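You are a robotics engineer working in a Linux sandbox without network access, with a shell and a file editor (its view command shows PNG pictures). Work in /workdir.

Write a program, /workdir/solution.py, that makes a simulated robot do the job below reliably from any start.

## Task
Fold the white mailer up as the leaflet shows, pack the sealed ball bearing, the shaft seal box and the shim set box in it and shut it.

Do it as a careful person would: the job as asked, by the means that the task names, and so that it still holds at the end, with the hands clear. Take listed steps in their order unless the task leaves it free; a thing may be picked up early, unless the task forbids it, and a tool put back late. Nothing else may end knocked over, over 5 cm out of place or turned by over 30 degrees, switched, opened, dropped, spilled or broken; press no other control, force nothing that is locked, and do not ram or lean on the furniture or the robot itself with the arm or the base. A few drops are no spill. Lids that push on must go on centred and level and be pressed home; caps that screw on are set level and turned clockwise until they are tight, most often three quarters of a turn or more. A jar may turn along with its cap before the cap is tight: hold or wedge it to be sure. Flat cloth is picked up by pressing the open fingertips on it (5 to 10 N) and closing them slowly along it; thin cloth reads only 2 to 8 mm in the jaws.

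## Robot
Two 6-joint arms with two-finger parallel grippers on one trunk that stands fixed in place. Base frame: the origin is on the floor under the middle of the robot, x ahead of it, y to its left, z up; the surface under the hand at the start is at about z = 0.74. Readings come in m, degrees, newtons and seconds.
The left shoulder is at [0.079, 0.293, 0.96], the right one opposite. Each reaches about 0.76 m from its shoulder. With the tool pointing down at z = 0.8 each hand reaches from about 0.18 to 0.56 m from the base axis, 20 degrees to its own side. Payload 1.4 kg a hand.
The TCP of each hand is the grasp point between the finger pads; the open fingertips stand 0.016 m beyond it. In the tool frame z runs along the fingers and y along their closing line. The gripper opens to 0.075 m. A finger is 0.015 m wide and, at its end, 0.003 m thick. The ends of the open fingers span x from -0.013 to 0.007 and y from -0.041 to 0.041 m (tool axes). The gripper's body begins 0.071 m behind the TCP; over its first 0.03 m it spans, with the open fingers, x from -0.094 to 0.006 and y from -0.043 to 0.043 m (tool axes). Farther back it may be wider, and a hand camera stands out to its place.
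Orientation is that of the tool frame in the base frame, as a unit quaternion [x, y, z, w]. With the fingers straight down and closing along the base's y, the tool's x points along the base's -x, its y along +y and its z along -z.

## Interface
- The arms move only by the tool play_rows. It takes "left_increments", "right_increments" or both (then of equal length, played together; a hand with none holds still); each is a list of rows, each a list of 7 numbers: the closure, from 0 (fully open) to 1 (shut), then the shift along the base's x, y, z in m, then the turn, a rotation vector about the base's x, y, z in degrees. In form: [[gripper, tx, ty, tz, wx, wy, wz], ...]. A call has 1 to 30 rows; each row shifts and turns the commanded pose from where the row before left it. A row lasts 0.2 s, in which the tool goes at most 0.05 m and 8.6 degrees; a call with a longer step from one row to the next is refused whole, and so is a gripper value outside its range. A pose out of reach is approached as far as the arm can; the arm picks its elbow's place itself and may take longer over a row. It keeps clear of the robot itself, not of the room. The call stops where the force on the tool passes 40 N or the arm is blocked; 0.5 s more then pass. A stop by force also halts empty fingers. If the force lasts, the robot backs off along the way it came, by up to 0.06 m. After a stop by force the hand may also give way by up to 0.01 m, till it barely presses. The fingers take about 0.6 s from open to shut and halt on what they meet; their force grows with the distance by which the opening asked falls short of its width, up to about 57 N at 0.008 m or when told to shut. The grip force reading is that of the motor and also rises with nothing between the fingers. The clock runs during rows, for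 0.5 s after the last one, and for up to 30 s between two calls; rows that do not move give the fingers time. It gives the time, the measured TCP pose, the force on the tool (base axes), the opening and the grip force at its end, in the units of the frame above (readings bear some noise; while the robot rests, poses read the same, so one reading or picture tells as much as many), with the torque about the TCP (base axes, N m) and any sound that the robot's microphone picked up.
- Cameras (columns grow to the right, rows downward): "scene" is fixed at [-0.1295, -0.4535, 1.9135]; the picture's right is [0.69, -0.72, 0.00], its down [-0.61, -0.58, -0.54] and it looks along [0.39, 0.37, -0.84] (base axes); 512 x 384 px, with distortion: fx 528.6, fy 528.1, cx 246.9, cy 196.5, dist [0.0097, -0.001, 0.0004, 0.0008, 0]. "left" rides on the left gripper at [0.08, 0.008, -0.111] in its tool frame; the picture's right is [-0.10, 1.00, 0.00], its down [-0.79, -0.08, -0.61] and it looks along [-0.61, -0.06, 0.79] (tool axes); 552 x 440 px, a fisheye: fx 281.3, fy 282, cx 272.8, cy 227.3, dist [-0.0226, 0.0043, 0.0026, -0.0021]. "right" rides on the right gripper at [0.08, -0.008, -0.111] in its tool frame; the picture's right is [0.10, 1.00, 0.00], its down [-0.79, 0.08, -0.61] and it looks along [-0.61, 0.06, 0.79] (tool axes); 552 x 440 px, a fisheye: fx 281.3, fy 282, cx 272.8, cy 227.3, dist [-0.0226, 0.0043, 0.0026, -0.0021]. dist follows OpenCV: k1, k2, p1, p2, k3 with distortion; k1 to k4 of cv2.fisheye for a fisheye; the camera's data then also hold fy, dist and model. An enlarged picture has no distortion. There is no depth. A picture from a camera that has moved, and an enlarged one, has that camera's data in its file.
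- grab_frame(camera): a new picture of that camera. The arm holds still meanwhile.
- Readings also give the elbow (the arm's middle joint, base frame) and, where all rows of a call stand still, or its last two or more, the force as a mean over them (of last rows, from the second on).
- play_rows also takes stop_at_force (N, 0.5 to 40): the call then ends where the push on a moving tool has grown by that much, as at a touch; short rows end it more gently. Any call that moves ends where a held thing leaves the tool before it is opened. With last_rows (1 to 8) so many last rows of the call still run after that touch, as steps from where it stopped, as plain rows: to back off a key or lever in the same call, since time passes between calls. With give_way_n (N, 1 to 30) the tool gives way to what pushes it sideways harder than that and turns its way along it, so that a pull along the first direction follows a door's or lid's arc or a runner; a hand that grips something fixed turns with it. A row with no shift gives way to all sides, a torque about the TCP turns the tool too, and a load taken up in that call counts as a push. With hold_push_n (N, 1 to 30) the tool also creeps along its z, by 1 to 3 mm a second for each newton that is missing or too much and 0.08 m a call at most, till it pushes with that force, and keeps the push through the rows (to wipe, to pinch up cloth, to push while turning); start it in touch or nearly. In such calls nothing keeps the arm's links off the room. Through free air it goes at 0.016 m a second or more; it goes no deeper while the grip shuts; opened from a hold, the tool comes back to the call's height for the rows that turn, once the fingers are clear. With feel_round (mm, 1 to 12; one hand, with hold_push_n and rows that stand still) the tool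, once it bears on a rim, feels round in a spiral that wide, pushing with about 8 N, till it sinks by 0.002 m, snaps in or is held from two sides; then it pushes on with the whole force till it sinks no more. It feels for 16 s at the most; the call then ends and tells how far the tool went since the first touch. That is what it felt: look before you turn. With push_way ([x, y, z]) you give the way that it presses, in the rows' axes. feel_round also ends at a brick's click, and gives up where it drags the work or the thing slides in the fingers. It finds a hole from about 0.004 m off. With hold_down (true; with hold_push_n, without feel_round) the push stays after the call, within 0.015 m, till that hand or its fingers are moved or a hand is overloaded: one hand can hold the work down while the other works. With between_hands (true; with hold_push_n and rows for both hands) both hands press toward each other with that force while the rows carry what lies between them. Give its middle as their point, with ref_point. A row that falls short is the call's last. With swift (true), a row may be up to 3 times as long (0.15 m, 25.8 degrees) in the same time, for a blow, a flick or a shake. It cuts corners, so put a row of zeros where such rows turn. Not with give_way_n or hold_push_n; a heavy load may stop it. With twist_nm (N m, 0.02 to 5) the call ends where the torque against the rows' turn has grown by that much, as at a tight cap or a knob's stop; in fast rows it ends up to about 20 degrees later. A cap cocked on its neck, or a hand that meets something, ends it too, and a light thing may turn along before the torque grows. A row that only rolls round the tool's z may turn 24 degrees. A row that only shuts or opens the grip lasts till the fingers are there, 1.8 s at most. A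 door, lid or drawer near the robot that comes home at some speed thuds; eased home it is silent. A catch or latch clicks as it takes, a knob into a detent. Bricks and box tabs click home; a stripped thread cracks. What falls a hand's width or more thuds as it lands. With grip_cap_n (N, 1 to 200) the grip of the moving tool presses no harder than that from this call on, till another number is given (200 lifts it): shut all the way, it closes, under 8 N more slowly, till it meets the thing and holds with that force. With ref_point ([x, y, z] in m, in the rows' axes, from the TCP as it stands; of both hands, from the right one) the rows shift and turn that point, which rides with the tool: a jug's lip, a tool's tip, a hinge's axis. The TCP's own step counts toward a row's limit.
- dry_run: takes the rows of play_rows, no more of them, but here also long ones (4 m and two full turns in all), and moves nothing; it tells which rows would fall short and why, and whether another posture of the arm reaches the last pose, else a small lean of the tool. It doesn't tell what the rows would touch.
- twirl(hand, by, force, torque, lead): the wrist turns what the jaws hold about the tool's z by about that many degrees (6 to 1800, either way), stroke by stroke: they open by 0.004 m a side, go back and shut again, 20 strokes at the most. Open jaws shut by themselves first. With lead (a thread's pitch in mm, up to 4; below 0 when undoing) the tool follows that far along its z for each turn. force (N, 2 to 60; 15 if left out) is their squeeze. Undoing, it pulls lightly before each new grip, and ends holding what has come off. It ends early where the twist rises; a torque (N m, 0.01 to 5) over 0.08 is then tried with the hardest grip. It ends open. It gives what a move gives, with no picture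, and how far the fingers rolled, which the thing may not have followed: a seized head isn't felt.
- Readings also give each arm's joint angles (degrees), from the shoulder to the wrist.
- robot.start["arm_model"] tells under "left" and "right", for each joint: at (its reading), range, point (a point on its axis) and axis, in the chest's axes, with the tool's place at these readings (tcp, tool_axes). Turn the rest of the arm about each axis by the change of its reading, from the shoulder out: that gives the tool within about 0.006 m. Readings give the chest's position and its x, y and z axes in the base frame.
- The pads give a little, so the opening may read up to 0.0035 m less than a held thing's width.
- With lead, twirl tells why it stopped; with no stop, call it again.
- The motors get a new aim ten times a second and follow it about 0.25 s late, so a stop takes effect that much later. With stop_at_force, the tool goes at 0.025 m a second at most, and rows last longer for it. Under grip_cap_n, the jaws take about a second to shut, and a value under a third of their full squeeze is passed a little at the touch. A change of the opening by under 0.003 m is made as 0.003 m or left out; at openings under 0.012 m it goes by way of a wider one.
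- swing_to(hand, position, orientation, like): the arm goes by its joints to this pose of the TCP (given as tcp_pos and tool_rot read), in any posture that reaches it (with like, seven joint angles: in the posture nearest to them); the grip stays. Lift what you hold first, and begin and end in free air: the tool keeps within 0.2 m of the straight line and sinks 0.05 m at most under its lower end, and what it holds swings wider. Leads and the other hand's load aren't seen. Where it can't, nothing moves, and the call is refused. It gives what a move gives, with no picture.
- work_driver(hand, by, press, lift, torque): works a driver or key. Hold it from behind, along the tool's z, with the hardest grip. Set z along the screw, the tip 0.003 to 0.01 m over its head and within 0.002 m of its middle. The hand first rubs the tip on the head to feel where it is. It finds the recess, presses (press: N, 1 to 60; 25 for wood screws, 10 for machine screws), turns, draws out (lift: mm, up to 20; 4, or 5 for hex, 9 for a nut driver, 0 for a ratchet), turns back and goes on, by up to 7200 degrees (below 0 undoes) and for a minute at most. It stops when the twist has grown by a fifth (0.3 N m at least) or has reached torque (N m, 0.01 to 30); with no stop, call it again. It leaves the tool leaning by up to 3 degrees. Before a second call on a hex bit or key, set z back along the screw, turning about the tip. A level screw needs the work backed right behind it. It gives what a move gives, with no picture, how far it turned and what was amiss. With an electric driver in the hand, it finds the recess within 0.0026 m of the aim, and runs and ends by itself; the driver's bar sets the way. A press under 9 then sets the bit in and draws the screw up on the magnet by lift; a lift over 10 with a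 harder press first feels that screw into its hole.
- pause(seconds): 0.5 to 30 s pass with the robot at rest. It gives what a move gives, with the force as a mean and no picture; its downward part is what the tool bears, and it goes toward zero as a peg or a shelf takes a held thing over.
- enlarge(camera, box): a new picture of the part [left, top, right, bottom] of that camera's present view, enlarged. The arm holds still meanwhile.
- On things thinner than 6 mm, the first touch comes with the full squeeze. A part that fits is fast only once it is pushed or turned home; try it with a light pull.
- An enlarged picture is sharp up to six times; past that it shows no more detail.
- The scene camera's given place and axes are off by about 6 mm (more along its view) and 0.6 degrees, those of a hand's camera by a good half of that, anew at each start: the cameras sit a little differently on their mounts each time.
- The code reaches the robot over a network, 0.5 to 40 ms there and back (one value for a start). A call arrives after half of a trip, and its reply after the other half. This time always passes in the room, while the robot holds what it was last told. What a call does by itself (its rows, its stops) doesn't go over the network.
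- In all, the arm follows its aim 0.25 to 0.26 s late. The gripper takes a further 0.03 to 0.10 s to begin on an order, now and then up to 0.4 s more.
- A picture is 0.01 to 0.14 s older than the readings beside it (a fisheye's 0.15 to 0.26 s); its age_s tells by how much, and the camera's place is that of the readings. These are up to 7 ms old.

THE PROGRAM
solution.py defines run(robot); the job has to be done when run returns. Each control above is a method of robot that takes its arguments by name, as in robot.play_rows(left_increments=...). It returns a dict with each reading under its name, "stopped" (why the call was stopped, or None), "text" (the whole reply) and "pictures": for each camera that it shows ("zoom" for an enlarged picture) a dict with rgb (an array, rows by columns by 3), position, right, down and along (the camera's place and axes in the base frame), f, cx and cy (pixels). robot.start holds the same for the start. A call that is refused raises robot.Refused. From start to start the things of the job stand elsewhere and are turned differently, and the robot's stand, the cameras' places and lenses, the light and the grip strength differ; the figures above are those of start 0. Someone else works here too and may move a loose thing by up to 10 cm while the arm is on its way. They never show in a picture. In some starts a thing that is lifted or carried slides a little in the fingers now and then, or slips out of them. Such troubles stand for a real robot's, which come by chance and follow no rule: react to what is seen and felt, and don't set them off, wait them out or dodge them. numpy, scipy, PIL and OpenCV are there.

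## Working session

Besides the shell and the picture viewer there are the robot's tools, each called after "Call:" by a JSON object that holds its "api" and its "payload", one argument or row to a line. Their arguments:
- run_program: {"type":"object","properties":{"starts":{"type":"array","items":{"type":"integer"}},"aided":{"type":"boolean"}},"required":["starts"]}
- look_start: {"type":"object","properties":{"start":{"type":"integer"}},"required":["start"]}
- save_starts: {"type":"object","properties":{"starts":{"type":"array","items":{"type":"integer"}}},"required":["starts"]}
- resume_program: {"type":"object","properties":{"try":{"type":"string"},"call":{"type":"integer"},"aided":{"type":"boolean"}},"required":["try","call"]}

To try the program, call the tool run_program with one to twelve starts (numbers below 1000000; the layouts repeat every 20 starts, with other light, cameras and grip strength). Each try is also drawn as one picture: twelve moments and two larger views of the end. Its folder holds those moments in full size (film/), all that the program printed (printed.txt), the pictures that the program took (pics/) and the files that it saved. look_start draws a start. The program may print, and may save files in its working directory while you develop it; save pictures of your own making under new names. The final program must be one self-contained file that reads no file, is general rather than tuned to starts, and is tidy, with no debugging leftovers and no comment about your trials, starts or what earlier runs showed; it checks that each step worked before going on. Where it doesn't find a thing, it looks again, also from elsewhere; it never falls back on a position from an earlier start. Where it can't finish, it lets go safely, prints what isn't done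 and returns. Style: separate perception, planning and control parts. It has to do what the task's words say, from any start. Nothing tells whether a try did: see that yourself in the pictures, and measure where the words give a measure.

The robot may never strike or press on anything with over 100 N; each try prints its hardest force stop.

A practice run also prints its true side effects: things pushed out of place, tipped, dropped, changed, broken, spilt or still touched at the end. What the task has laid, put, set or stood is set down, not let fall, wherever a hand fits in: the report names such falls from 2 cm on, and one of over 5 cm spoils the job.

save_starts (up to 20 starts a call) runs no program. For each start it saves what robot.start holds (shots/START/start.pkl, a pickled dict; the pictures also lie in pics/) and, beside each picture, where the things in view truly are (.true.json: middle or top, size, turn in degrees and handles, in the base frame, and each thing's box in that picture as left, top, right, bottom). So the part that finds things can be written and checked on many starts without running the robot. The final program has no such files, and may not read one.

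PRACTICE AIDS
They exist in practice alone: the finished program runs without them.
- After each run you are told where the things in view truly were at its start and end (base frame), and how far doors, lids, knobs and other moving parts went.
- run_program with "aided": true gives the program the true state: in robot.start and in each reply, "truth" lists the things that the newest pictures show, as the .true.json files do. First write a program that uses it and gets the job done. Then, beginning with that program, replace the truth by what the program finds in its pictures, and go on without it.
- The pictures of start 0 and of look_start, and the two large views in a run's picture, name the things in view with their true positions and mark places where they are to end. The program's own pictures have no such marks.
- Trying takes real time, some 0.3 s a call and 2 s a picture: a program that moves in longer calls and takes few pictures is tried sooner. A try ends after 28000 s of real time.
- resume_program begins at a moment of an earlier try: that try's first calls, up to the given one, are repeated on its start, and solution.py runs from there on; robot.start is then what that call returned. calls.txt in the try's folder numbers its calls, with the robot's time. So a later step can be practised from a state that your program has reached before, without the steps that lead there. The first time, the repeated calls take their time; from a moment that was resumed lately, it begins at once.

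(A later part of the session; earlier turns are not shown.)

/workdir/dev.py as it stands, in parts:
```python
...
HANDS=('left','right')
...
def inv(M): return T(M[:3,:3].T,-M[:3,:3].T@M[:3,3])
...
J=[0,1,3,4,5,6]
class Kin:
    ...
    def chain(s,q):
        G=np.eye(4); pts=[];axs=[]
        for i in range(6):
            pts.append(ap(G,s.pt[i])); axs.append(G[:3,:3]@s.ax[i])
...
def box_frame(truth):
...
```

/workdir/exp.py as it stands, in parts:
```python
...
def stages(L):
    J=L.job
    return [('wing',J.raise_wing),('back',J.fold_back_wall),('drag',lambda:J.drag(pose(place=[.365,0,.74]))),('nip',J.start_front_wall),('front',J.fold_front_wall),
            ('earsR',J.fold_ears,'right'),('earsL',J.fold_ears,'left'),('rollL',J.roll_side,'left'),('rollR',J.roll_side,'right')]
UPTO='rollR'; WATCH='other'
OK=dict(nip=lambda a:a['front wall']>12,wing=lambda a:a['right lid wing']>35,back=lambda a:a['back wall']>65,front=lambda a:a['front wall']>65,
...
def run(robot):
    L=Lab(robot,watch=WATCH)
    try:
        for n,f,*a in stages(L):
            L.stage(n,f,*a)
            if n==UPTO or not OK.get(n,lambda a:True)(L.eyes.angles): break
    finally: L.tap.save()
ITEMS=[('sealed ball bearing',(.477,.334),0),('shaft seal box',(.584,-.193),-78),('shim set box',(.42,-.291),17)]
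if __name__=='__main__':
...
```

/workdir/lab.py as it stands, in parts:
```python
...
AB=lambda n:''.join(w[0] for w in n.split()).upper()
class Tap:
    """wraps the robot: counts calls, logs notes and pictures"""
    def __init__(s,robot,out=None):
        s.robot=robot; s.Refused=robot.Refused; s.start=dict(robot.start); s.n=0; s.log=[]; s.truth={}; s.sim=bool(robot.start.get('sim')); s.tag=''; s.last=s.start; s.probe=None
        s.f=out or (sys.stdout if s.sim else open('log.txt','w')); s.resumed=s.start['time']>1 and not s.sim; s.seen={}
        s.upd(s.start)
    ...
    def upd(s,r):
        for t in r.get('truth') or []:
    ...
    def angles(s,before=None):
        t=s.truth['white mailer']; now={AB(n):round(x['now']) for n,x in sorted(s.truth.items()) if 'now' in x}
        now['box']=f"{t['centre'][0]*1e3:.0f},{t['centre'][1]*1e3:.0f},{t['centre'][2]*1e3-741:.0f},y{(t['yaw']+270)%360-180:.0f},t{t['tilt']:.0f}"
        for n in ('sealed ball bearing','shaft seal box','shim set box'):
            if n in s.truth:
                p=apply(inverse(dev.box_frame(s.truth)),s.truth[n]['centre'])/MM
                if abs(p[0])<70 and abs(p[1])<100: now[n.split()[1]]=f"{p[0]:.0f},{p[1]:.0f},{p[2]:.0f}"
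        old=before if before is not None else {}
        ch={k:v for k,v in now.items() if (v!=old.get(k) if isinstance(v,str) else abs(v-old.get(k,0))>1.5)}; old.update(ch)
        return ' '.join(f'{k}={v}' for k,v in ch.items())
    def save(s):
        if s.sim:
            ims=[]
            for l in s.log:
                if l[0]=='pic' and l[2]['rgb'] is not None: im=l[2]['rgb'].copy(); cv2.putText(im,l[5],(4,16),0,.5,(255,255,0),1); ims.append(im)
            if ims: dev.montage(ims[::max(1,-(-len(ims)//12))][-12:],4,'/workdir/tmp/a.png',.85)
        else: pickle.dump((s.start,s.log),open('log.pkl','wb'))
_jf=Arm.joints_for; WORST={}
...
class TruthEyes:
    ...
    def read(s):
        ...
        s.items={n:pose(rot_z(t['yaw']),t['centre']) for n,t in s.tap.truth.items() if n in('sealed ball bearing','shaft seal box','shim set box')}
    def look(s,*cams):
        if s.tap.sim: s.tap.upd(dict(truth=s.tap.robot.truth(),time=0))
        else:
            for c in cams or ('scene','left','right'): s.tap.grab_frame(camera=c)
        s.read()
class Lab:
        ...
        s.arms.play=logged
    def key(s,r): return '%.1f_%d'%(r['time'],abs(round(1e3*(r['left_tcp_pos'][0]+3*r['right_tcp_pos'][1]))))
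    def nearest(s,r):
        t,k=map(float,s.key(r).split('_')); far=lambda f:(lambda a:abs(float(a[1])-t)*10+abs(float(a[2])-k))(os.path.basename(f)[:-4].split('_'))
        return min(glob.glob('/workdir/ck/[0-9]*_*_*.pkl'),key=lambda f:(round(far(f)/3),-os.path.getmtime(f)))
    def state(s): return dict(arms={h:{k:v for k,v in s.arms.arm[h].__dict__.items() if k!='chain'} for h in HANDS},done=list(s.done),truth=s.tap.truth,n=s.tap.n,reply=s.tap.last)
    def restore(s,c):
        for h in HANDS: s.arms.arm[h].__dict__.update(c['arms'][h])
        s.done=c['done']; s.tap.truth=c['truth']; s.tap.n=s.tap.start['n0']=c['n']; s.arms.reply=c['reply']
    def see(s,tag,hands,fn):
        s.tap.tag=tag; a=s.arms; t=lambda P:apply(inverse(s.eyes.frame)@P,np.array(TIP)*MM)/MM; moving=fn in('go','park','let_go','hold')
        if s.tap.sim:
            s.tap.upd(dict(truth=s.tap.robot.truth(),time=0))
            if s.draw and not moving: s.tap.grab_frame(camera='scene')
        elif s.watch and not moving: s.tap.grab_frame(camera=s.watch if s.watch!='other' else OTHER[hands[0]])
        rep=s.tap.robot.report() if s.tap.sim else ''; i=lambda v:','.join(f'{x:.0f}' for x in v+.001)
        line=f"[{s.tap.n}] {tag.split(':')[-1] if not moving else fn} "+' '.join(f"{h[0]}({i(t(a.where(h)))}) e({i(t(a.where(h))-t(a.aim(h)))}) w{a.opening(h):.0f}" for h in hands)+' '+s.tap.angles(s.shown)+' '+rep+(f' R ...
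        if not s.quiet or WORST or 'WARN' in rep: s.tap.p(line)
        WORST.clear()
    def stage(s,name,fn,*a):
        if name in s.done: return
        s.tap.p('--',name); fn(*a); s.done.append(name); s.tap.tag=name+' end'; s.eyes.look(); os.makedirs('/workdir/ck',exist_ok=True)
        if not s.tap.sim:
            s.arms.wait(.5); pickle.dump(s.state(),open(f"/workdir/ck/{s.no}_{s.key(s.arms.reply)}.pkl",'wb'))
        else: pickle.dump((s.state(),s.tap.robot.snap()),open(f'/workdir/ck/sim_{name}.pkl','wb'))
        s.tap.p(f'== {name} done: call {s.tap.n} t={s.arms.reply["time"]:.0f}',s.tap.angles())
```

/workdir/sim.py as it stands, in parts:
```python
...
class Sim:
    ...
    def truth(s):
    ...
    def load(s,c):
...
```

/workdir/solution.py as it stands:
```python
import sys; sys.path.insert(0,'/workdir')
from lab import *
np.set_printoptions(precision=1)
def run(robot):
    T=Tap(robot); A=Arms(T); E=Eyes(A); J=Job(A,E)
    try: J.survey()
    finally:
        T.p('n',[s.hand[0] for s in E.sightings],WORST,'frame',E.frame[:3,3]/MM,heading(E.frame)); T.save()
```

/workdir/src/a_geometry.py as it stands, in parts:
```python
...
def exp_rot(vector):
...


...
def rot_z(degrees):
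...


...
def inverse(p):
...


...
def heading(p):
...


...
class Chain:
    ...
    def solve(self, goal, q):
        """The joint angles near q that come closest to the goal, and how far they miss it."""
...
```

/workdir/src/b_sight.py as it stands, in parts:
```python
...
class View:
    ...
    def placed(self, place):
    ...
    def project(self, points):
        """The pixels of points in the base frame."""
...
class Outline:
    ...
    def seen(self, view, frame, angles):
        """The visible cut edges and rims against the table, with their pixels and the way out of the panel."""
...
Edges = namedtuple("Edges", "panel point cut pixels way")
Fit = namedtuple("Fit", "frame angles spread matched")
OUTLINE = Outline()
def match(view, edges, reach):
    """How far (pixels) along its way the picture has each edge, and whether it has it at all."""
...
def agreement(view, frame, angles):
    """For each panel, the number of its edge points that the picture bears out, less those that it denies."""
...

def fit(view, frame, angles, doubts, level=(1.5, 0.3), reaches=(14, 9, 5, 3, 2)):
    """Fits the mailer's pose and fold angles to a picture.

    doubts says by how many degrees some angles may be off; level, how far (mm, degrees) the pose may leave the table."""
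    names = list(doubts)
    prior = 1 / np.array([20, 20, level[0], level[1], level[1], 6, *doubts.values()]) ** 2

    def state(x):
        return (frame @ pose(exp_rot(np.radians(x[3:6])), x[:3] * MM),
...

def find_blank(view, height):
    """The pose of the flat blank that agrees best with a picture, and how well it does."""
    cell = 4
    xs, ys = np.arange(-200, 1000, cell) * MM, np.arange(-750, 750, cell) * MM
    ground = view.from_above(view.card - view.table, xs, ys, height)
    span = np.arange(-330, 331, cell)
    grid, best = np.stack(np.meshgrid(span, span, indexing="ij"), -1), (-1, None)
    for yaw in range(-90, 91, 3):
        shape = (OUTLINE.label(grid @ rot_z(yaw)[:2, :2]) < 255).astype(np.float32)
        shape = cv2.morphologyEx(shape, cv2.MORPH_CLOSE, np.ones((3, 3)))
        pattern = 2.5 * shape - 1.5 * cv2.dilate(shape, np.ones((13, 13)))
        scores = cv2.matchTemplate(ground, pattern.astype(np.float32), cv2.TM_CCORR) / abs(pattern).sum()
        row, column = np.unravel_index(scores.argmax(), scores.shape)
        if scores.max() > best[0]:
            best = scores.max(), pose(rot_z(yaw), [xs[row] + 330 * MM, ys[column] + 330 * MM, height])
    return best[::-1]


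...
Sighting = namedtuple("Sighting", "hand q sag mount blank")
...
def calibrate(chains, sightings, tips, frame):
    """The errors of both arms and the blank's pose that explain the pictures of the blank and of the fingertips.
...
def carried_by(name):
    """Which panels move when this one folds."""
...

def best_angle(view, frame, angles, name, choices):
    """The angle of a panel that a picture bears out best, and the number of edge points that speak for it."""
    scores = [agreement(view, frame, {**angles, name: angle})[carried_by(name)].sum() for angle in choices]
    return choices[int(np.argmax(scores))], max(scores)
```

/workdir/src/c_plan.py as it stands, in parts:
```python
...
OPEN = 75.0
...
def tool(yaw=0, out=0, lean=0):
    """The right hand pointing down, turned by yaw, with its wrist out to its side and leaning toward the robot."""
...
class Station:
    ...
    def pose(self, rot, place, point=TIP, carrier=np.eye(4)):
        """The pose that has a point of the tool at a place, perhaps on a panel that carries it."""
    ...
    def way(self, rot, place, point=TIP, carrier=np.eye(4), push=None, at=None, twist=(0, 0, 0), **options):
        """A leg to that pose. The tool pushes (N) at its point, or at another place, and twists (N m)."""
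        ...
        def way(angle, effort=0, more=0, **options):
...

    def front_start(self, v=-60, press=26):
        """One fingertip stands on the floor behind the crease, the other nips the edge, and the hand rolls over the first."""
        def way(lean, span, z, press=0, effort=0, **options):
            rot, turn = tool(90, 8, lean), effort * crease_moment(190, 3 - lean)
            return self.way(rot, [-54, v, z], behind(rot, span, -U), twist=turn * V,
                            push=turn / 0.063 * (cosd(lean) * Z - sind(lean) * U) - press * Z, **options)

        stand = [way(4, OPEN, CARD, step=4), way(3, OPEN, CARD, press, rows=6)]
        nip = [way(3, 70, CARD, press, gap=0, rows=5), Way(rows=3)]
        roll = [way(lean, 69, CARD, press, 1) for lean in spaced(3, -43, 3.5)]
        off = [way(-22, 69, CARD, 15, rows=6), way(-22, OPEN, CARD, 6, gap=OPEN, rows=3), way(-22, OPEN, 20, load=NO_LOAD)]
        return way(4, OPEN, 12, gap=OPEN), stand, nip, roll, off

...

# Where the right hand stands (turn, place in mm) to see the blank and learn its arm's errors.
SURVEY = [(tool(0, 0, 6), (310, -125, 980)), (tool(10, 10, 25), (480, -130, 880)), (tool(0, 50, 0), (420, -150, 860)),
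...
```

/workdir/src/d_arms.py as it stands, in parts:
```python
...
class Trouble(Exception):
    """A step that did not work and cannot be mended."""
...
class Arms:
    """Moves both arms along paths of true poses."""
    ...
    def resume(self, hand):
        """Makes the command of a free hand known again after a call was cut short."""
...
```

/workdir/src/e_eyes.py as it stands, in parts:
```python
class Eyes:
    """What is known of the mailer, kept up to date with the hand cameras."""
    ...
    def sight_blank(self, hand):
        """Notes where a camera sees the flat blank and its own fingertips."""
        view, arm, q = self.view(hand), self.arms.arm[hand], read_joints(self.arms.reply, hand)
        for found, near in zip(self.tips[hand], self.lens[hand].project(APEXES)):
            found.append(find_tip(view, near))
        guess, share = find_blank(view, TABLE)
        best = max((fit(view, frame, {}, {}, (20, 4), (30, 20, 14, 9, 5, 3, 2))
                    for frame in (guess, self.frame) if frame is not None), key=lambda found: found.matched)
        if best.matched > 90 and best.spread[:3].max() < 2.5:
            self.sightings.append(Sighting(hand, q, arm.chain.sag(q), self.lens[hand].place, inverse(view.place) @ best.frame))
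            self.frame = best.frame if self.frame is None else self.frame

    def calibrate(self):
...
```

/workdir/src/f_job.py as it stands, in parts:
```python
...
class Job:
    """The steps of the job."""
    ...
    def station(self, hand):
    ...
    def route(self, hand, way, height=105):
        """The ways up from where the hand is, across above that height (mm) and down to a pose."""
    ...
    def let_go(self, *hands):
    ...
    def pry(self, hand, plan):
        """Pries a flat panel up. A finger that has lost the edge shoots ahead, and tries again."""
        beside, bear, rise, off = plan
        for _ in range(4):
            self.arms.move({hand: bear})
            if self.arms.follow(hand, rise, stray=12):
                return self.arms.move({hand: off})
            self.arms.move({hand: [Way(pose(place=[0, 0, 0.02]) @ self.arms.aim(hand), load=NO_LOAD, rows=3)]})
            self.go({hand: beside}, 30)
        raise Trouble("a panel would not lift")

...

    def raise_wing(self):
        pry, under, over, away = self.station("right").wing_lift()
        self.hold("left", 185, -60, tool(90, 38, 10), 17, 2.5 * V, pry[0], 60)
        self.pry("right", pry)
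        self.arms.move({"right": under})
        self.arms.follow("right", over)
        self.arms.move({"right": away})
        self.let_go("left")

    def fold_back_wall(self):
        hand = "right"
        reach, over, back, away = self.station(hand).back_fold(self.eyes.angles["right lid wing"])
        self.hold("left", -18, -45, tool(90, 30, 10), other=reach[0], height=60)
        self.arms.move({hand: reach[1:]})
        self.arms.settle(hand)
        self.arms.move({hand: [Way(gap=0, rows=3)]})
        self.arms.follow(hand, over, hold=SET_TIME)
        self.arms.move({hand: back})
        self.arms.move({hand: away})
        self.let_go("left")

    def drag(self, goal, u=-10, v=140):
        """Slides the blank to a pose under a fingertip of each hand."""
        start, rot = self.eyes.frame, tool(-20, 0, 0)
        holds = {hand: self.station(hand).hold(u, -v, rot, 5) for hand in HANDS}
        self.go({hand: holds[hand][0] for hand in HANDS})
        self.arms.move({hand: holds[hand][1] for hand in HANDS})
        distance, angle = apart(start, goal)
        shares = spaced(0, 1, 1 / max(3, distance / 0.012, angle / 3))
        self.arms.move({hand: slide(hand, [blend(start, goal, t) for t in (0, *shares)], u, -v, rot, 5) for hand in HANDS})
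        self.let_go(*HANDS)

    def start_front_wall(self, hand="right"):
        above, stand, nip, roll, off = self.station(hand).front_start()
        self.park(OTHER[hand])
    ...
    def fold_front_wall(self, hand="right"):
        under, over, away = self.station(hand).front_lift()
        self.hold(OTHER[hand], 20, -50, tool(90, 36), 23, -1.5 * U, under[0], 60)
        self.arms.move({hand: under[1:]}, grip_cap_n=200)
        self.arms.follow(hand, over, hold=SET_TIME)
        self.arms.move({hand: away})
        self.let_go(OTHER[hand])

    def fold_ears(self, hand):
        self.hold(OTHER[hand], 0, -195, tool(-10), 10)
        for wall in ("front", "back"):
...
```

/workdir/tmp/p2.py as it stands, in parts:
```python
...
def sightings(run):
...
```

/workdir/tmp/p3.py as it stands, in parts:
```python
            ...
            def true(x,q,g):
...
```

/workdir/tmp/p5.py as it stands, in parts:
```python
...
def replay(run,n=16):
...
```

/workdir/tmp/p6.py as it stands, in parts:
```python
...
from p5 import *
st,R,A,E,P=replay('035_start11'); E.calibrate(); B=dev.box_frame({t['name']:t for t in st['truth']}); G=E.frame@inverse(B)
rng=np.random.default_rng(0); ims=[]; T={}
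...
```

View /workdir/start0/pics/000_scene.png

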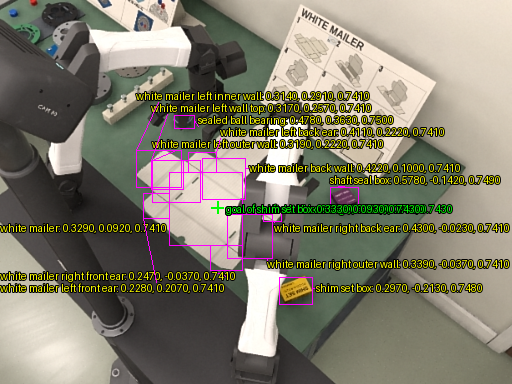

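```bash
cd /workdir && python3 - <<'EOF'
import re
p='src/b_sight.py'; s=open(p).read()
a=s.index('def fit(view'); b=s.index('def find_blank')
s=s[:a]+'''def fit(views, frame, angles, doubts, loose=(20, 6), slack=(1.5, 0.3), reaches=(14, 9, 5, 3, 2)):
    """Fits the mailer's pose and fold angles to pictures.

    doubts says by how many degrees some angles may be off; loose, how far (mm, degrees) the mailer may have slid;
    slack, how far each camera may be from its known place."""
    names = list(doubts)
    prior = 1 / np.r_[loose[0], loose, list(doubts.values()), np.tile(np.repeat(slack, 3), len(views))] ** 2

    def state(x, index=None):
        own = np.zeros(6) if index is None else x[3 + len(names):].reshape(-1, 6)[index]
        return (frame @ pose(rot_z(x[2]), [*x[:2] * MM, 0]) @ pose(exp_rot(np.radians(own[3:])), own[:3] * MM),
                {**angles, **{name: angles.get(name, 0) + change for name, change in zip(names, x[3:])}})

    def offsets(x, index, edges):
        poses = OUTLINE.poses(*state(x, index))[edges.panel]
        places = np.einsum("nij,nj->ni", poses[:, :3, :3], edges.point) + poses[:, :3, 3]
        return ((views[index].project(places) - edges.pixels) * edges.way).sum(1)

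    x, information, matched = np.zeros(len(prior)), np.diag(prior), 0
    for reach in reaches:
        parts = []
        for index, view in enumerate(views):
            edges = OUTLINE.seen(view, *state(x, index))
            if len(edges.panel) >= 10:
                slopes = [offsets(x + 0.01 * step, index, edges) / 0.01 for step in np.eye(len(x))]
                parts.append((*match(view, edges, reach), np.column_stack(slopes)))
        if not parts:
            break
        shift, found, slopes = map(np.concatenate, zip(*parts))
        move = np.zeros(len(x))
        for width in (1, 0.5, 0.25, 0.25):
            weight = 0.3 * found / (1 + ((slopes @ move - shift) / (width * reach)) ** 2) ** 2
            information = slopes.T @ (slopes * weight[:, None]) + np.diag(prior)
            move = np.linalg.solve(information, slopes.T @ (weight * shift) - prior * x)
        x, matched = x + move, int((found & (abs(slopes @ move - shift) < 1)).sum())
    frame_found, angles_found = state(x)
    aligned = [view.placed(frame_found @ inverse(state(x, index)[0]) @ view.place) for index, view in enumerate(views)]
    return Fit(frame_found, angles_found, aligned, np.sqrt(np.diag(np.linalg.inv(information))), matched)


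'''+s[b:]
s=s.replace('Fit = namedtuple("Fit", "frame angles spread matched")','Fit = namedtuple("Fit", "frame angles views spread matched")')
a=s.index('def best_angle')
s=s[:a]+'''def support(found, name, angle):
    """The number of edge points that speak for a panel standing at an angle."""
    return sum(agreement(view, found.frame, {**found.angles, name: angle})[carried_by(name)].sum() for view in found.views)
'''
open(p,'w').write(s)
p='src/e_eyes.py'; s=open(p).read()
s=s.replace('''        best = max((fit(view, frame, {}, {}, (20, 4), (30, 20, 14, 9, 5, 3, 2))
                    for frame in (guess, self.frame) if frame is not None), key=lambda found: found.matched)
        if best.matched > 90 and best.spread[:3].max() < 2.5:
            self.sightings.append(Sighting(hand, q, arm.chain.sag(q), self.lens[hand].place, inverse(view.place) @ best.frame))
            self.frame = best.frame if self.frame is None else self.frame
''','''        best = max((fit([view], frame, {}, {}, (0.01, 0.01), (20, 4), (30, 20, 14, 9, 5, 3, 2))
                    for frame in (guess, self.frame) if frame is not None), key=lambda found: found.matched)
        if best.matched > 90 and best.spread[3:6].max() < 2.5:
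            blank = inverse(best.views[0].place) @ best.frame
            self.sightings.append(Sighting(hand, q, arm.chain.sag(q), self.lens[hand].place, blank))
            self.frame = view.place @ blank if self.frame is None else self.frame
''')
s+='''
    def look(self, expect, hands=HANDS):
        """Updates the mailer's pose and angles from new pictures, and tells whether they showed it.

        expect holds the angles that the last step should have left; each is checked against all others."""
        views = [self.view(hand) for hand in hands]
        angles = {**self.angles, **expect}
        sprung = [name for name, angle in angles.items() if angle not in (0, 90)]
        doubts = {**dict.fromkeys(sprung, 3), **dict.fromkeys(expect, 8)}
        found = fit(views, self.frame, angles, doubts)
        for name in expect:
            choices = [found.angles[name], *range(-90, 170, 3)]
            scores = [support(found, name, angle) for angle in choices]
            if max(scores) > 1.2 * scores[0] + 5:
                found = fit(views, found.frame, {**found.angles, name: choices[np.argmax(scores)]}, doubts)
        self.last = found
        if found.matched < 60 or found.spread[:2].max() > 2.5:
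            return False
        self.frame, self.angles = found.frame, found.angles
        return True
'''
open(p,'w').write(s)

p='src/c_plan.py'; s=open(p).read()
s=s.replace('''# Where the right hand stands (turn''','''# Where the right hand stands over the mailer to look at it.
VANTAGE = tool(20, 0, 0), (-25, -135, 170)

# Where the right hand stands (turn''')
open(p,'w').write(s+'\n\n')

p='src/f_job.py'; s=open(p).read()
s=s.replace('''    def raise_wing(self):''','''    def inspect(self, expect={}):
        """Looks at the mailer with both hands."""
        self.arms.move({hand: self.route(hand, self.station(hand).way(*VANTAGE, gap=OPEN)) for hand in HANDS})
        for hand in HANDS:
            self.arms.resume(hand)
        if not self.eyes.look(expect):
            raise Trouble("the mailer was lost from sight")

    def raise_wing(self):''')
s=s.replace('''        self.arms.move({"right": away})
        self.let_go("left")
''','''        self.arms.move({"right": away})
        self.let_go("left")
        self.inspect({"right lid wing": 52})
''')
s=s.replace('''        self.arms.move({hand: away})
        self.let_go("left")
''','''        self.arms.move({hand: away})
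        self.let_go("left")
        self.inspect({"back wall": 77, "lid": -60, "right lid wing": 42, "left back ear": -10, "right back ear": -10})
''')
s=s.replace('''        self.let_go(*HANDS)
''','''        self.let_go(*HANDS)
        self.eyes.frame = goal
        self.inspect()
''')
s=s.replace('''        self.arms.move({hand: off})

    def fold_front''','''        self.arms.move({hand: off})
        self.inspect({"front wall": 19})

    def fold_front''')
s=s.replace('''        self.let_go(OTHER[hand])

    def fold_ears''','''        self.let_go(OTHER[hand])
        self.inspect({"front wall": 85, "left front ear": -10, "right front ear": -10})

    def fold_ears''')
s=s.replace('''        self.let_go(OTHER[hand])

    def roll_side''','''        self.let_go(OTHER[hand])
        self.inspect({f"{hand} {wall} ear": 85 for wall in ("front", "back")})

    def roll_side''')
s+='''        self.inspect({f"{hand} {part}": 90 for part in ("outer wall", "wall top", "inner wall")})
'''
open(p,'w').write('\n\n'+s.lstrip('\n'))

p='lab.py'; s=open(p).read()
a=s.index('    def look(s,*cams):'); b=s.index('    def key(s,r)')
s=s[:a]+'''    def look(s,*a,**k):
        s.tap.upd(dict(truth=s.tap.robot.truth(),time=0)); s.read(); return True
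class Lab:
    """runs stages of the Job with per-call logging"""
    def __init__(s,robot,watch=None,out=None):
        s.tap=Tap(robot,out); s.arms=Arms(s.tap); s.done=[]; s.shown={}; s.watch=watch; s.draw=False; s.quiet=False; s.name=''
        s.no=0 if s.tap.sim else int(os.getcwd().split('start')[-1].split('_')[0])
        if s.tap.sim: FLEX[:]=0; DROOP[:]=0; robot.arms=s.arms
        s.eyes=TruthEyes(s.tap) if s.tap.sim else Eyes(s.arms); s.job=Job(s.arms,s.eyes)
        if s.tap.resumed:
            c=pickle.load(open(s.nearest(s.tap.start),'rb')); s.restore(c); s.tap.upd(s.tap.start)
        s.tap.probe=lambda:{h:{k:copy.deepcopy(v) for k,v in s.arms.arm[h].__dict__.items() if k not in('chain','trail','errors')} for h in HANDS}
        play=s.arms.play; look=s.eyes.look
        def logged(rows,**k):
            ok=play(rows,**k); fr=[f for f in inspect.stack(0) if f.filename.endswith(('_job.py','exp.py'))]
            if not any(f.function=='settle' for f in inspect.stack(0)[:3]): s.see(f'{fr[0].function}:{fr[0].lineno}'+''.join(f" x{f.frame.f_locals['effort']:.1f}{f.frame.f_locals['lead']:+.0f}" for f in inspect.stack(0) if f.function=='follow') if fr else '',list(rows),fr[0].function if fr else '')
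            return ok
        def looked(*a,**k):
            t=time.process_time(); before=(s.eyes.frame,dict(s.eyes.angles),a,k); ok=look(*a,**k); f=s.eyes.last; T=s.tap.truth
            s.tap.looks.append((s.tap.n,before,[v.place for v in f.views],{h:s.arms.arm[h].errors for h in HANDS},dict(s.eyes.white)))
            d=inverse(dev.box_frame(T))@f.frame if 'white mailer' in T else np.eye(4)
            s.tap.p(f'  LOOK[{s.tap.n}] {ok} m{f.matched} sp{f.spread[:2].max():.1f} at {f.frame[0,3]*1e3:.0f},{f.frame[1,3]*1e3:.0f},y{heading(f.frame):.0f} off {d[0,3]*1e3:.0f},{d[1,3]*1e3:.0f},y{heading(d):.1f}',' '.join(f"{AB(n)}={x:.0f}/{T.get(n,{}).get('now',0):.0f}" for n,x in f.angles.items() if abs(x-T.get(n,{}).get('now',0))>3 or (a and n in a[0])),f'{time.process_time()-t:.1f}s')
            return ok
        s.arms.play=logged
        if not s.tap.sim: s.eyes.look=looked
'''+s[b:]
s=s.replace("glob.glob('/workdir/ck/[0-9]*_*_*.pkl')","glob.glob(f'/workdir/ck/{s.no}_*_*.pkl')")
s=s.replace("n=s.tap.n,reply=s.tap.last)","n=s.tap.n,reply=s.tap.last,eyes={} if s.tap.sim else {k:v for k,v in s.eyes.__dict__.items() if k not in('arms','look','last','lens','views')},job={k:v for k,v in s.job.__dict__.items() if k not in('arms','eyes')})")
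s=s.replace("s.arms.reply=c['reply']","s.arms.reply=c['reply']; s.eyes.__dict__.update(c.get('eyes',{})); s.job.__dict__.update(c.get('job',{}))")
s=s.replace("moving=fn in('go','park','let_go','hold')","moving=fn in('go','park','let_go','hold','inspect','survey')\n        if s.eyes.frame is None or (fn in('survey','inspect','let_go','park') and not WORST and not s.tap.sim): return")
s=s.replace("s.tap.tag=name+' end'; s.eyes.look(); os","s.tap.tag=name+' end'; s.tap.sim and s.eyes.look(); os")
s=s.replace("s.seen={}","s.seen={}; s.looks=[]")
s=s.replace("else: pickle.dump((s.start,s.log),open('log.pkl','wb'))","else: pickle.dump((s.start,s.log),open('log.pkl','wb')); pickle.dump(s.looks,open('looks.pkl','wb'))")
s=s.replace("t=s.truth['white mailer']; now=","if 'white mailer' not in s.truth: return ''\n        t=s.truth['white mailer']; now=")
open(p,'w').write(s)
p='exp.py'; s=open(p).read()
s=s.replace("return [('wing',J.raise_wing)","return ([] if L.tap.sim else [('survey',J.survey),('drag0',lambda:J.drag(pose(place=[.325,0,.74])))])+[('wing',J.raise_wing)").replace("pose(place=[.365,0,.74])","pose(place=[.372,0,.74])").replace("WATCH='other'","WATCH=None")
s=s.replace("""    finally: L.tap.save()
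ITEMS""","""    except Trouble as e: L.tap.p('TROUBLE',e)
    finally: L.tap.save()
ITEMS""")
s=s.replace("            L.stage(n,f,*a)\n            if n==UPTO","            if n.startswith('roll'): L.watch='other'\n            L.stage(n,f,*a)\n            if n==UPTO")
open(p,'w').write(s)
EOF
mkdir -p ck/old && mv ck/[0-9]*_*.pkl ck/old/; sed -i 's/press=26/press=24/' src/c_plan.py; cat tmp/p5.py; python3 - <<'EOF'
import json,glob,numpy as np
for k in range(20):
    T={}
    for f in glob.glob(f'/workdir/shots/{k}/**/*.true.json',recursive=True):
        d=json.load(open(f)); d=d if isinstance(d,list) else d.get('things',d)
        for t in d: T[t['name']]=t
    g=lambda n:(f"{T[n]['centre'][0]*1e3:4.0f},{T[n]['centre'][1]*1e3:5.0f},{T[n]['yaw']:5.0f}" if n in T else '-')
    print(k,'|',g('white mailer'),'|',g('sealed ball bearing'),'|',g('shaft seal box'),'|',g('shim set box'))
EOF
```

```text
import sys; sys.path.insert(0,'/workdir'); sys.path.insert(0,'/workdir/tmp')
from p1 import *
class Stub:
    def __init__(s,st): s.start=st
    def grab_frame(s,camera): return {'pictures':{camera:s.pic}}
def replay(run,n=16):
    st,log=pickle.load(open(f'runs/{run}/log.pkl','rb')); R=Stub(st); A=Arms(R); E=Eyes(A); P=[l for l in log if l[0]=='pic'][:n]
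    for l in P: R.pic=l[2]; A.reply=l[4]; E.sight_blank(l[1])
    return st,R,A,E,P
if __name__=='__main__':
  for run in sys.argv[1:]:
    st,R,A,E,P=replay(run); t0=time.time(); ok=E.calibrate(); B=dev.box_frame({t['name']:t for t in st['truth']})
    print(run,ok,f'{time.time()-t0:.1f}s frame-truth',(E.frame-B)[:3,3]/MM,round(heading(E.frame)-heading(B),1)); ims=[]
    for h in HANDS:
        e=A.arm[h].errors; T=np.array([[p if p is not None else [np.nan]*2 for p in f] for f in E.tips[h]])
        print(' ',h,'J',np.degrees(e.joints),'foot',(apply(e.foot,e.chain.points[0])-e.chain.points[0])/MM,np.degrees(log_rot(e.foot[:3,:3]))[:2],'tool',e.tool[:3,3]/MM,'cam',e.camera[:3,3]/MM,np.degrees(log_rot(e.camera[:3,:3])),'tips',(~np.isnan(T[...,0])).sum(1),np.nanstd(T,1).max().round(1))
        r=[]
        for l in P:
            if l[1]!=h: continue
            R.pic=l[2]; A.reply=l[4]; v=E.view(h); F=fit(v,E.frame,{},{},(20,4)); tip=apply(A.where(h),np.array(TIP)*MM)
            r.append(np.r_[(apply(F.frame@inverse(E.frame),tip)-tip)/MM,np.degrees(log_rot(F.frame[:3,:3]@E.frame[:3,:3].T)),F.matched]); ims.append(draw(v,l[2]['rgb'],F))
        r=np.array(r); print('   rms',np.sqrt((r[:,:6]**2).mean(0)),'max',abs(r[:,:6]).max(0),'n',r[:,6].astype(int))
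  dev.montage(ims,4,'tmp/a.png',.55)
0 |  329,   92,  -86 |  478,  363,  -57 |  578, -142,  -21 |  297, -213,  155
1 |  341,   45,  -57 |  456,  328, -172 |  394, -220, -129 |  561, -183,   88
2 |  293,    4,  -80 |  493,  260,  142 |  572, -191, -109 |  426, -263, -108
3 |  293,   30, -105 |  558,  316,  120 |  560, -239,  138 |  406, -270,   31
4 |  335,   80, -113 |  525,  217,  180 |  533, -231,  131 |  387, -243,   66
5 |  351,   -9, -100 |  501,  242,  137 |  364, -310,  -55 |  567, -254,  -25
6 |  361,  -29,  -75 |  508,  228, -120 |  620, -307, -147 |  408, -376,  144
7 |  388, -117,  -69 |  595,  195,  -72 |  611, -249, -142 |  545, -355,   13
8 |  280,   51,  -77 |  479,  262, -164 |  550, -162,  -28 |  415, -313,  -22
9 |  321,   35,  -93 |  525,  222,  -56 |  441, -243, -121 |  575, -214,  -51
10 |  319,  -76,  -93 |  527,  220,   76 |  612, -308,  -89 |  439, -317,  -53
11 |  331,   -1,  -90 |  477,  334, -121 |  584, -193,  -78 |  420, -291,   17
12 |  332,  -22, -111 |  532,  173,  154 |  500, -274, -165 |  411, -342,   40
13 |  401,   63,  -73 |  425,  316, -162 |  578, -134,  -63 |  527, -282, -116
14 |  280,  -91, -120 |  501,  244,  -80 |  474, -355,   36 |  283, -357,  -31
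15 |  361,   77, -105 |  613,  277,   31 |  628, -179,  -47 |  489, -210, -105
16 |  253, -181,  -74 |  458,  160,   -1 |  543, -379, -149 |  453, -371, -111
17 |  304,   96,  -89 |  619,  347, -119 |  558, -166,   44 |  392, -217,  107
18 |  358,  106,  -55 |  603,  408,   69 |  471, -261, -110 |  331, -146, -174
19 |  330,   23, -111 |  592,  308,  -53 |  586, -224,   17 |  377, -201,  -76
```

```bash
cd /workdir && echo "import sys; sys.path.insert(0,'/workdir'); from exp import run" > solution.py && cat > tmp/p7.py <<'EOF'
import sys; sys.path.insert(0,'/workdir'); sys.path.insert(0,'/workdir/tmp')
from p5 import *
st,R,A,E,P=replay('035_start11'); print(len(E.sightings),E.calibrate(),E.frame[:3,3]/MM)
class Two:
    def grab_frame(s,camera):
        l=[l for l in P if l[1]==camera][0]; return {'pictures':{camera:l[2]}}
A.robot=Two(); A.reply=P[0][4]; t=time.time(); print(E.look({'front wall':19}),E.last.matched,E.angles['front wall'],E.frame[:3,3]/MM,time.time()-t)
EOF
python3 tmp/p7.py && python3 exp.py wing -q | tail -3
```

```text
16 True [324.7   1.7 740.0]
True 642 0.770063469381256 [325.6   1.9 740.0] 1.05218505859375
-- wing
== wing done: call 19 t=35 RLW=54 box=331,-0,0,y0,t0
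```

Call:
{"api": "run_program", "payload": {
  "starts": [11,6],
  "aided": true
}}

```text
start 11: the program ran to its end; ended at 440 s after 273 calls; force stops 0; side effects: kit mailer is still touched; kit mailer left roll is still touched; picture: runs/036_start11/film.png
truly, at the start (base frame, m): white mailer middle [0.331, -0.001, 0.741], turned -90.0 degrees; sealed ball bearing middle [0.477, 0.334, 0.75], turned -121.0 degrees; white mailer inside top [0.335, -0.001, 0.743], turned -90.0 degrees; shaft seal box middle [0.584, -0.193, 0.749], turned -78.0 degrees; shim set box middle [0.42, -0.291, 0.748], turned 17.0 degrees; white mailer right outer wall middle [0.331, -0.131, 0.741], turned to 0.0 degrees (shut 90.0, open 0.0); white mailer right wall top middle [0.331, -0.166, 0.741], turned to 0.0 degrees (shut 90.0, open 0.0); white mailer right front ear middle [0.239, -0.123, 0.741], turned to -0.0 degrees (shut 90.0, open 0.0); white mailer right inner wall middle [0.331, -0.2, 0.741], turned to 0.0 degrees (shut 90.0, open 0.0); white mailer right back ear middle [0.423, -0.123, 0.741], turned to 0.0 degrees (shut 90.0, open 0.0); white mailer left front ear middle [0.24, 0.122, 0.741], turned to -0.0 degrees (shut 90.0, open 0.0); white mailer front wall middle [0.238, -0.001, 0.741], turned to 0.0 degrees (shut 90.0, open 0.0); white mailer left outer wall middle [0.331, 0.129, 0.741], turned to 0.0 degrees (shut 90.0, open 0.0); white mailer left wall top middle [0.331, 0.164, 0.741], turned to 0.0 degrees (shut 90.0, open 0.0); white mailer back wall middle [0.424, -0.001, 0.741], turned to -0.0 degrees (shut 90.0, open 0.0); white mailer left inner wall middle [0.332, 0.198, 0.741], turned to 0.0 degrees (shut 90.0, open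 0.0)
truly, at the end (base frame, m): white mailer middle [0.367, 0.003, 0.741], turned -92.0 degrees; sealed ball bearing middle [0.477, 0.334, 0.75], turned -121.0 degrees; white mailer inside top [0.371, 0.003, 0.743], turned -92.0 degrees; shaft seal box middle [0.584, -0.193, 0.749], turned -78.0 degrees; shim set box middle [0.421, -0.294, 0.748], turned 14.0 degrees; white mailer right inner wall middle [0.36, -0.196, 0.742], turned to -0.4 degrees (shut 90.0, open 0.0); white mailer back wall middle [0.441, 0.001, 0.771], turned to 66.8 degrees (shut 90.0, open 0.0); white mailer front wall middle [0.294, 0.006, 0.77], turned to 67.8 degrees (shut 90.0, open 0.0); white mailer right wall top middle [0.362, -0.162, 0.742], turned to -0.5 degrees (shut 90.0, open 0.0); white mailer right back ear middle [0.412, -0.097, 0.78], turned to 82.7 degrees (shut 90.0, open 0.0); white mailer left back ear middle [0.419, 0.098, 0.78], turned to 87.0 degrees (shut 90.0, open 0.0); white mailer right front ear middle [0.316, -0.094, 0.78], turned to 82.5 degrees (shut 90.0, open 0.0); white mailer left front ear middle [0.323, 0.101, 0.78], turned to 87.3 degrees (shut 90.0, open 0.0); white mailer left outer wall middle [0.371, 0.116, 0.769], turned to 62.0 degrees (shut 90.0, open 0.0); white mailer left inner wall middle [0.371, 0.106, 0.823], turned to 46.7 degrees (shut 90.0, open 0.0); white mailer right outer wall middle [0.363, -0.127, 0.742], turned to 0.8 degrees (shut 90.0, open 0.0)
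truly, parts that move: white mailer right outer wall turns from 90 (shut) to 0 (open) degrees: 0 at the start, -2.7 to 1.5 on the way, 0.8 at the end; white mailer right wall top turns from 90 (shut) to 0 (open) degrees: 0 at the start, -0.5 to 0.7 on the way, -0.5 at the end; white mailer right front ear turns from 90 (shut) to 0 (open) degrees: -0 at the start, -22.7 to 152.1 on the way, 82.5 at the end; white mailer right inner wall turns from 90 (shut) to 0 (open) degrees: 0 at the start, -0.4 to 1.3 on the way, -0.4 at the end; white mailer right back ear turns from 90 (shut) to 0 (open) degrees: 0 at the start, -30.5 to 152.1 on the way, 82.7 at the end; white mailer left front ear turns from 90 (shut) to 0 (open) degrees: -0 at the start, -22.7 to 153 on the way, 87.3 at the end; white mailer front wall turns from 90 (shut) to 0 (open) degrees: 0 at the start, 0 to 144.9 on the way, 67.8 at the end; white mailer left outer wall turns from 90 (shut) to 0 (open) degrees: 0 at the start, -6.1 to 106.5 on the way, 62 at the end

start 6: the program ran to its end; ended at 388 s after 236 calls; force stops 0; side effects: none; picture: runs/036_start6/film.png
truly, at the start (base frame, m): white mailer middle [0.361, -0.029, 0.741], turned -75.0 degrees; sealed ball bearing middle [0.508, 0.228, 0.75], turned -120.0 degrees; white mailer inside top [0.364, -0.028, 0.743], turned -75.0 degrees; shaft seal box middle [0.62, -0.307, 0.749], turned -147.0 degrees; shim set box middle [0.408, -0.376, 0.748], turned 144.0 degrees; white mailer left front ear middle [0.241, 0.066, 0.741], turned to -0.0 degrees (shut 90.0, open 0.0); white mailer left outer wall middle [0.328, 0.096, 0.741], turned to 0.0 degrees (shut 90.0, open 0.0); white mailer left wall top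 middle [0.319, 0.13, 0.741], turned to 0.0 degrees (shut 90.0, open 0.0); white mailer left inner wall middle [0.31, 0.163, 0.741], turned to 0.0 degrees (shut 90.0, open 0.0); white mailer right front ear middle [0.303, -0.171, 0.741], turned to -0.0 degrees (shut 90.0, open 0.0); white mailer front wall middle [0.271, -0.053, 0.741], turned to 0.0 degrees (shut 90.0, open 0.0); white mailer right outer wall middle [0.393, -0.155, 0.741], turned to 0.0 degrees (shut 90.0, open 0.0); white mailer left back ear middle [0.418, 0.112, 0.741], turned to 0.0 degrees (shut 90.0, open 0.0); white mailer right wall top middle [0.402, -0.189, 0.741], turned to 0.0 degrees (shut 90.0, open 0.0); white mailer right inner wall middle [0.411, -0.222, 0.741], turned to 0.0 degrees (shut 90.0, open 0.0); white mailer back wall middle [0.451, -0.006, 0.741], turned to -0.0 degrees (shut 90.0, open 0.0)
truly, at the end (base frame, m): white mailer middle [0.382, -0.022, 0.742], turned -86.0 degrees; sealed ball bearing middle [0.508, 0.228, 0.75], turned -120.0 degrees; white mailer inside top [0.386, -0.022, 0.743], turned -86.0 degrees; shaft seal box middle [0.62, -0.307, 0.749], turned -147.0 degrees; shim set box middle [0.408, -0.376, 0.748], turned 144.0 degrees; white mailer left inner wall middle [0.373, 0.1, 0.833], turned to 1.5 degrees (shut 90.0, open 0.0); white mailer left wall top middle [0.372, 0.107, 0.799], turned to 40.4 degrees (shut 90.0, open 0.0); white mailer left front ear middle [0.328, 0.07, 0.78], turned to 87.1 degrees (shut 90.0, open 0.0); white mailer left outer wall middle [0.373, 0.092, 0.769], turned to 59.8 degrees (shut 90.0, open 0.0); white mailer left back ear middle [0.426, 0.078, 0.781], turned to 87.1 degrees (shut 90.0, open 0.0); white mailer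 right back ear middle [0.441, -0.116, 0.781], turned to 82.9 degrees (shut 90.0, open 0.0); white mailer right front ear middle [0.342, -0.123, 0.78], turned to 83.4 degrees (shut 90.0, open 0.0); white mailer right lid wing middle [0.542, -0.114, 0.811], turned to 43.0 degrees (shut 90.0, open 0.0); white mailer left lid wing middle [0.525, 0.1, 0.795], turned to -0.5 degrees (shut 90.0, open 0.0); white mailer front wall middle [0.309, -0.028, 0.771], turned to 68.2 degrees (shut 90.0, open 0.0); white mailer back wall middle [0.458, -0.016, 0.769], turned to 61.9 degrees (shut 90.0, open 0.0)
truly, parts that move: white mailer left front ear turns from 90 (shut) to 0 (open) degrees: -0 at the start, -28 to 151.9 on the way, 87.1 at the end; white mailer left outer wall turns from 90 (shut) to 0 (open) degrees: 0 at the start, -4.9 to 106.9 on the way, 59.8 at the end; white mailer left wall top turns from 90 (shut) to 0 (open) degrees: 0 at the start, -0.1 to 75.1 on the way, 40.4 at the end; white mailer left inner wall turns from 90 (shut) to 0 (open) degrees: 0 at the start, 0 to 14.8 on the way, 1.5 at the end; white mailer right front ear turns from 90 (shut) to 0 (open) degrees: -0 at the start, -28 to 151.9 on the way, 83.4 at the end; white mailer front wall turns from 90 (shut) to 0 (open) degrees: 0 at the start, 0 to 147.2 on the way, 68.2 at the end; white mailer right outer wall turns from 90 (shut) to 0 (open) degrees: 0 at the start, -6.3 to 1.3 on the way, 0 at the end; white mailer left back ear turns from 90 (shut) to 0 (open) degrees: 0 at the start, -32.4 to 151.3 on the way, 87.1 at the end
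```

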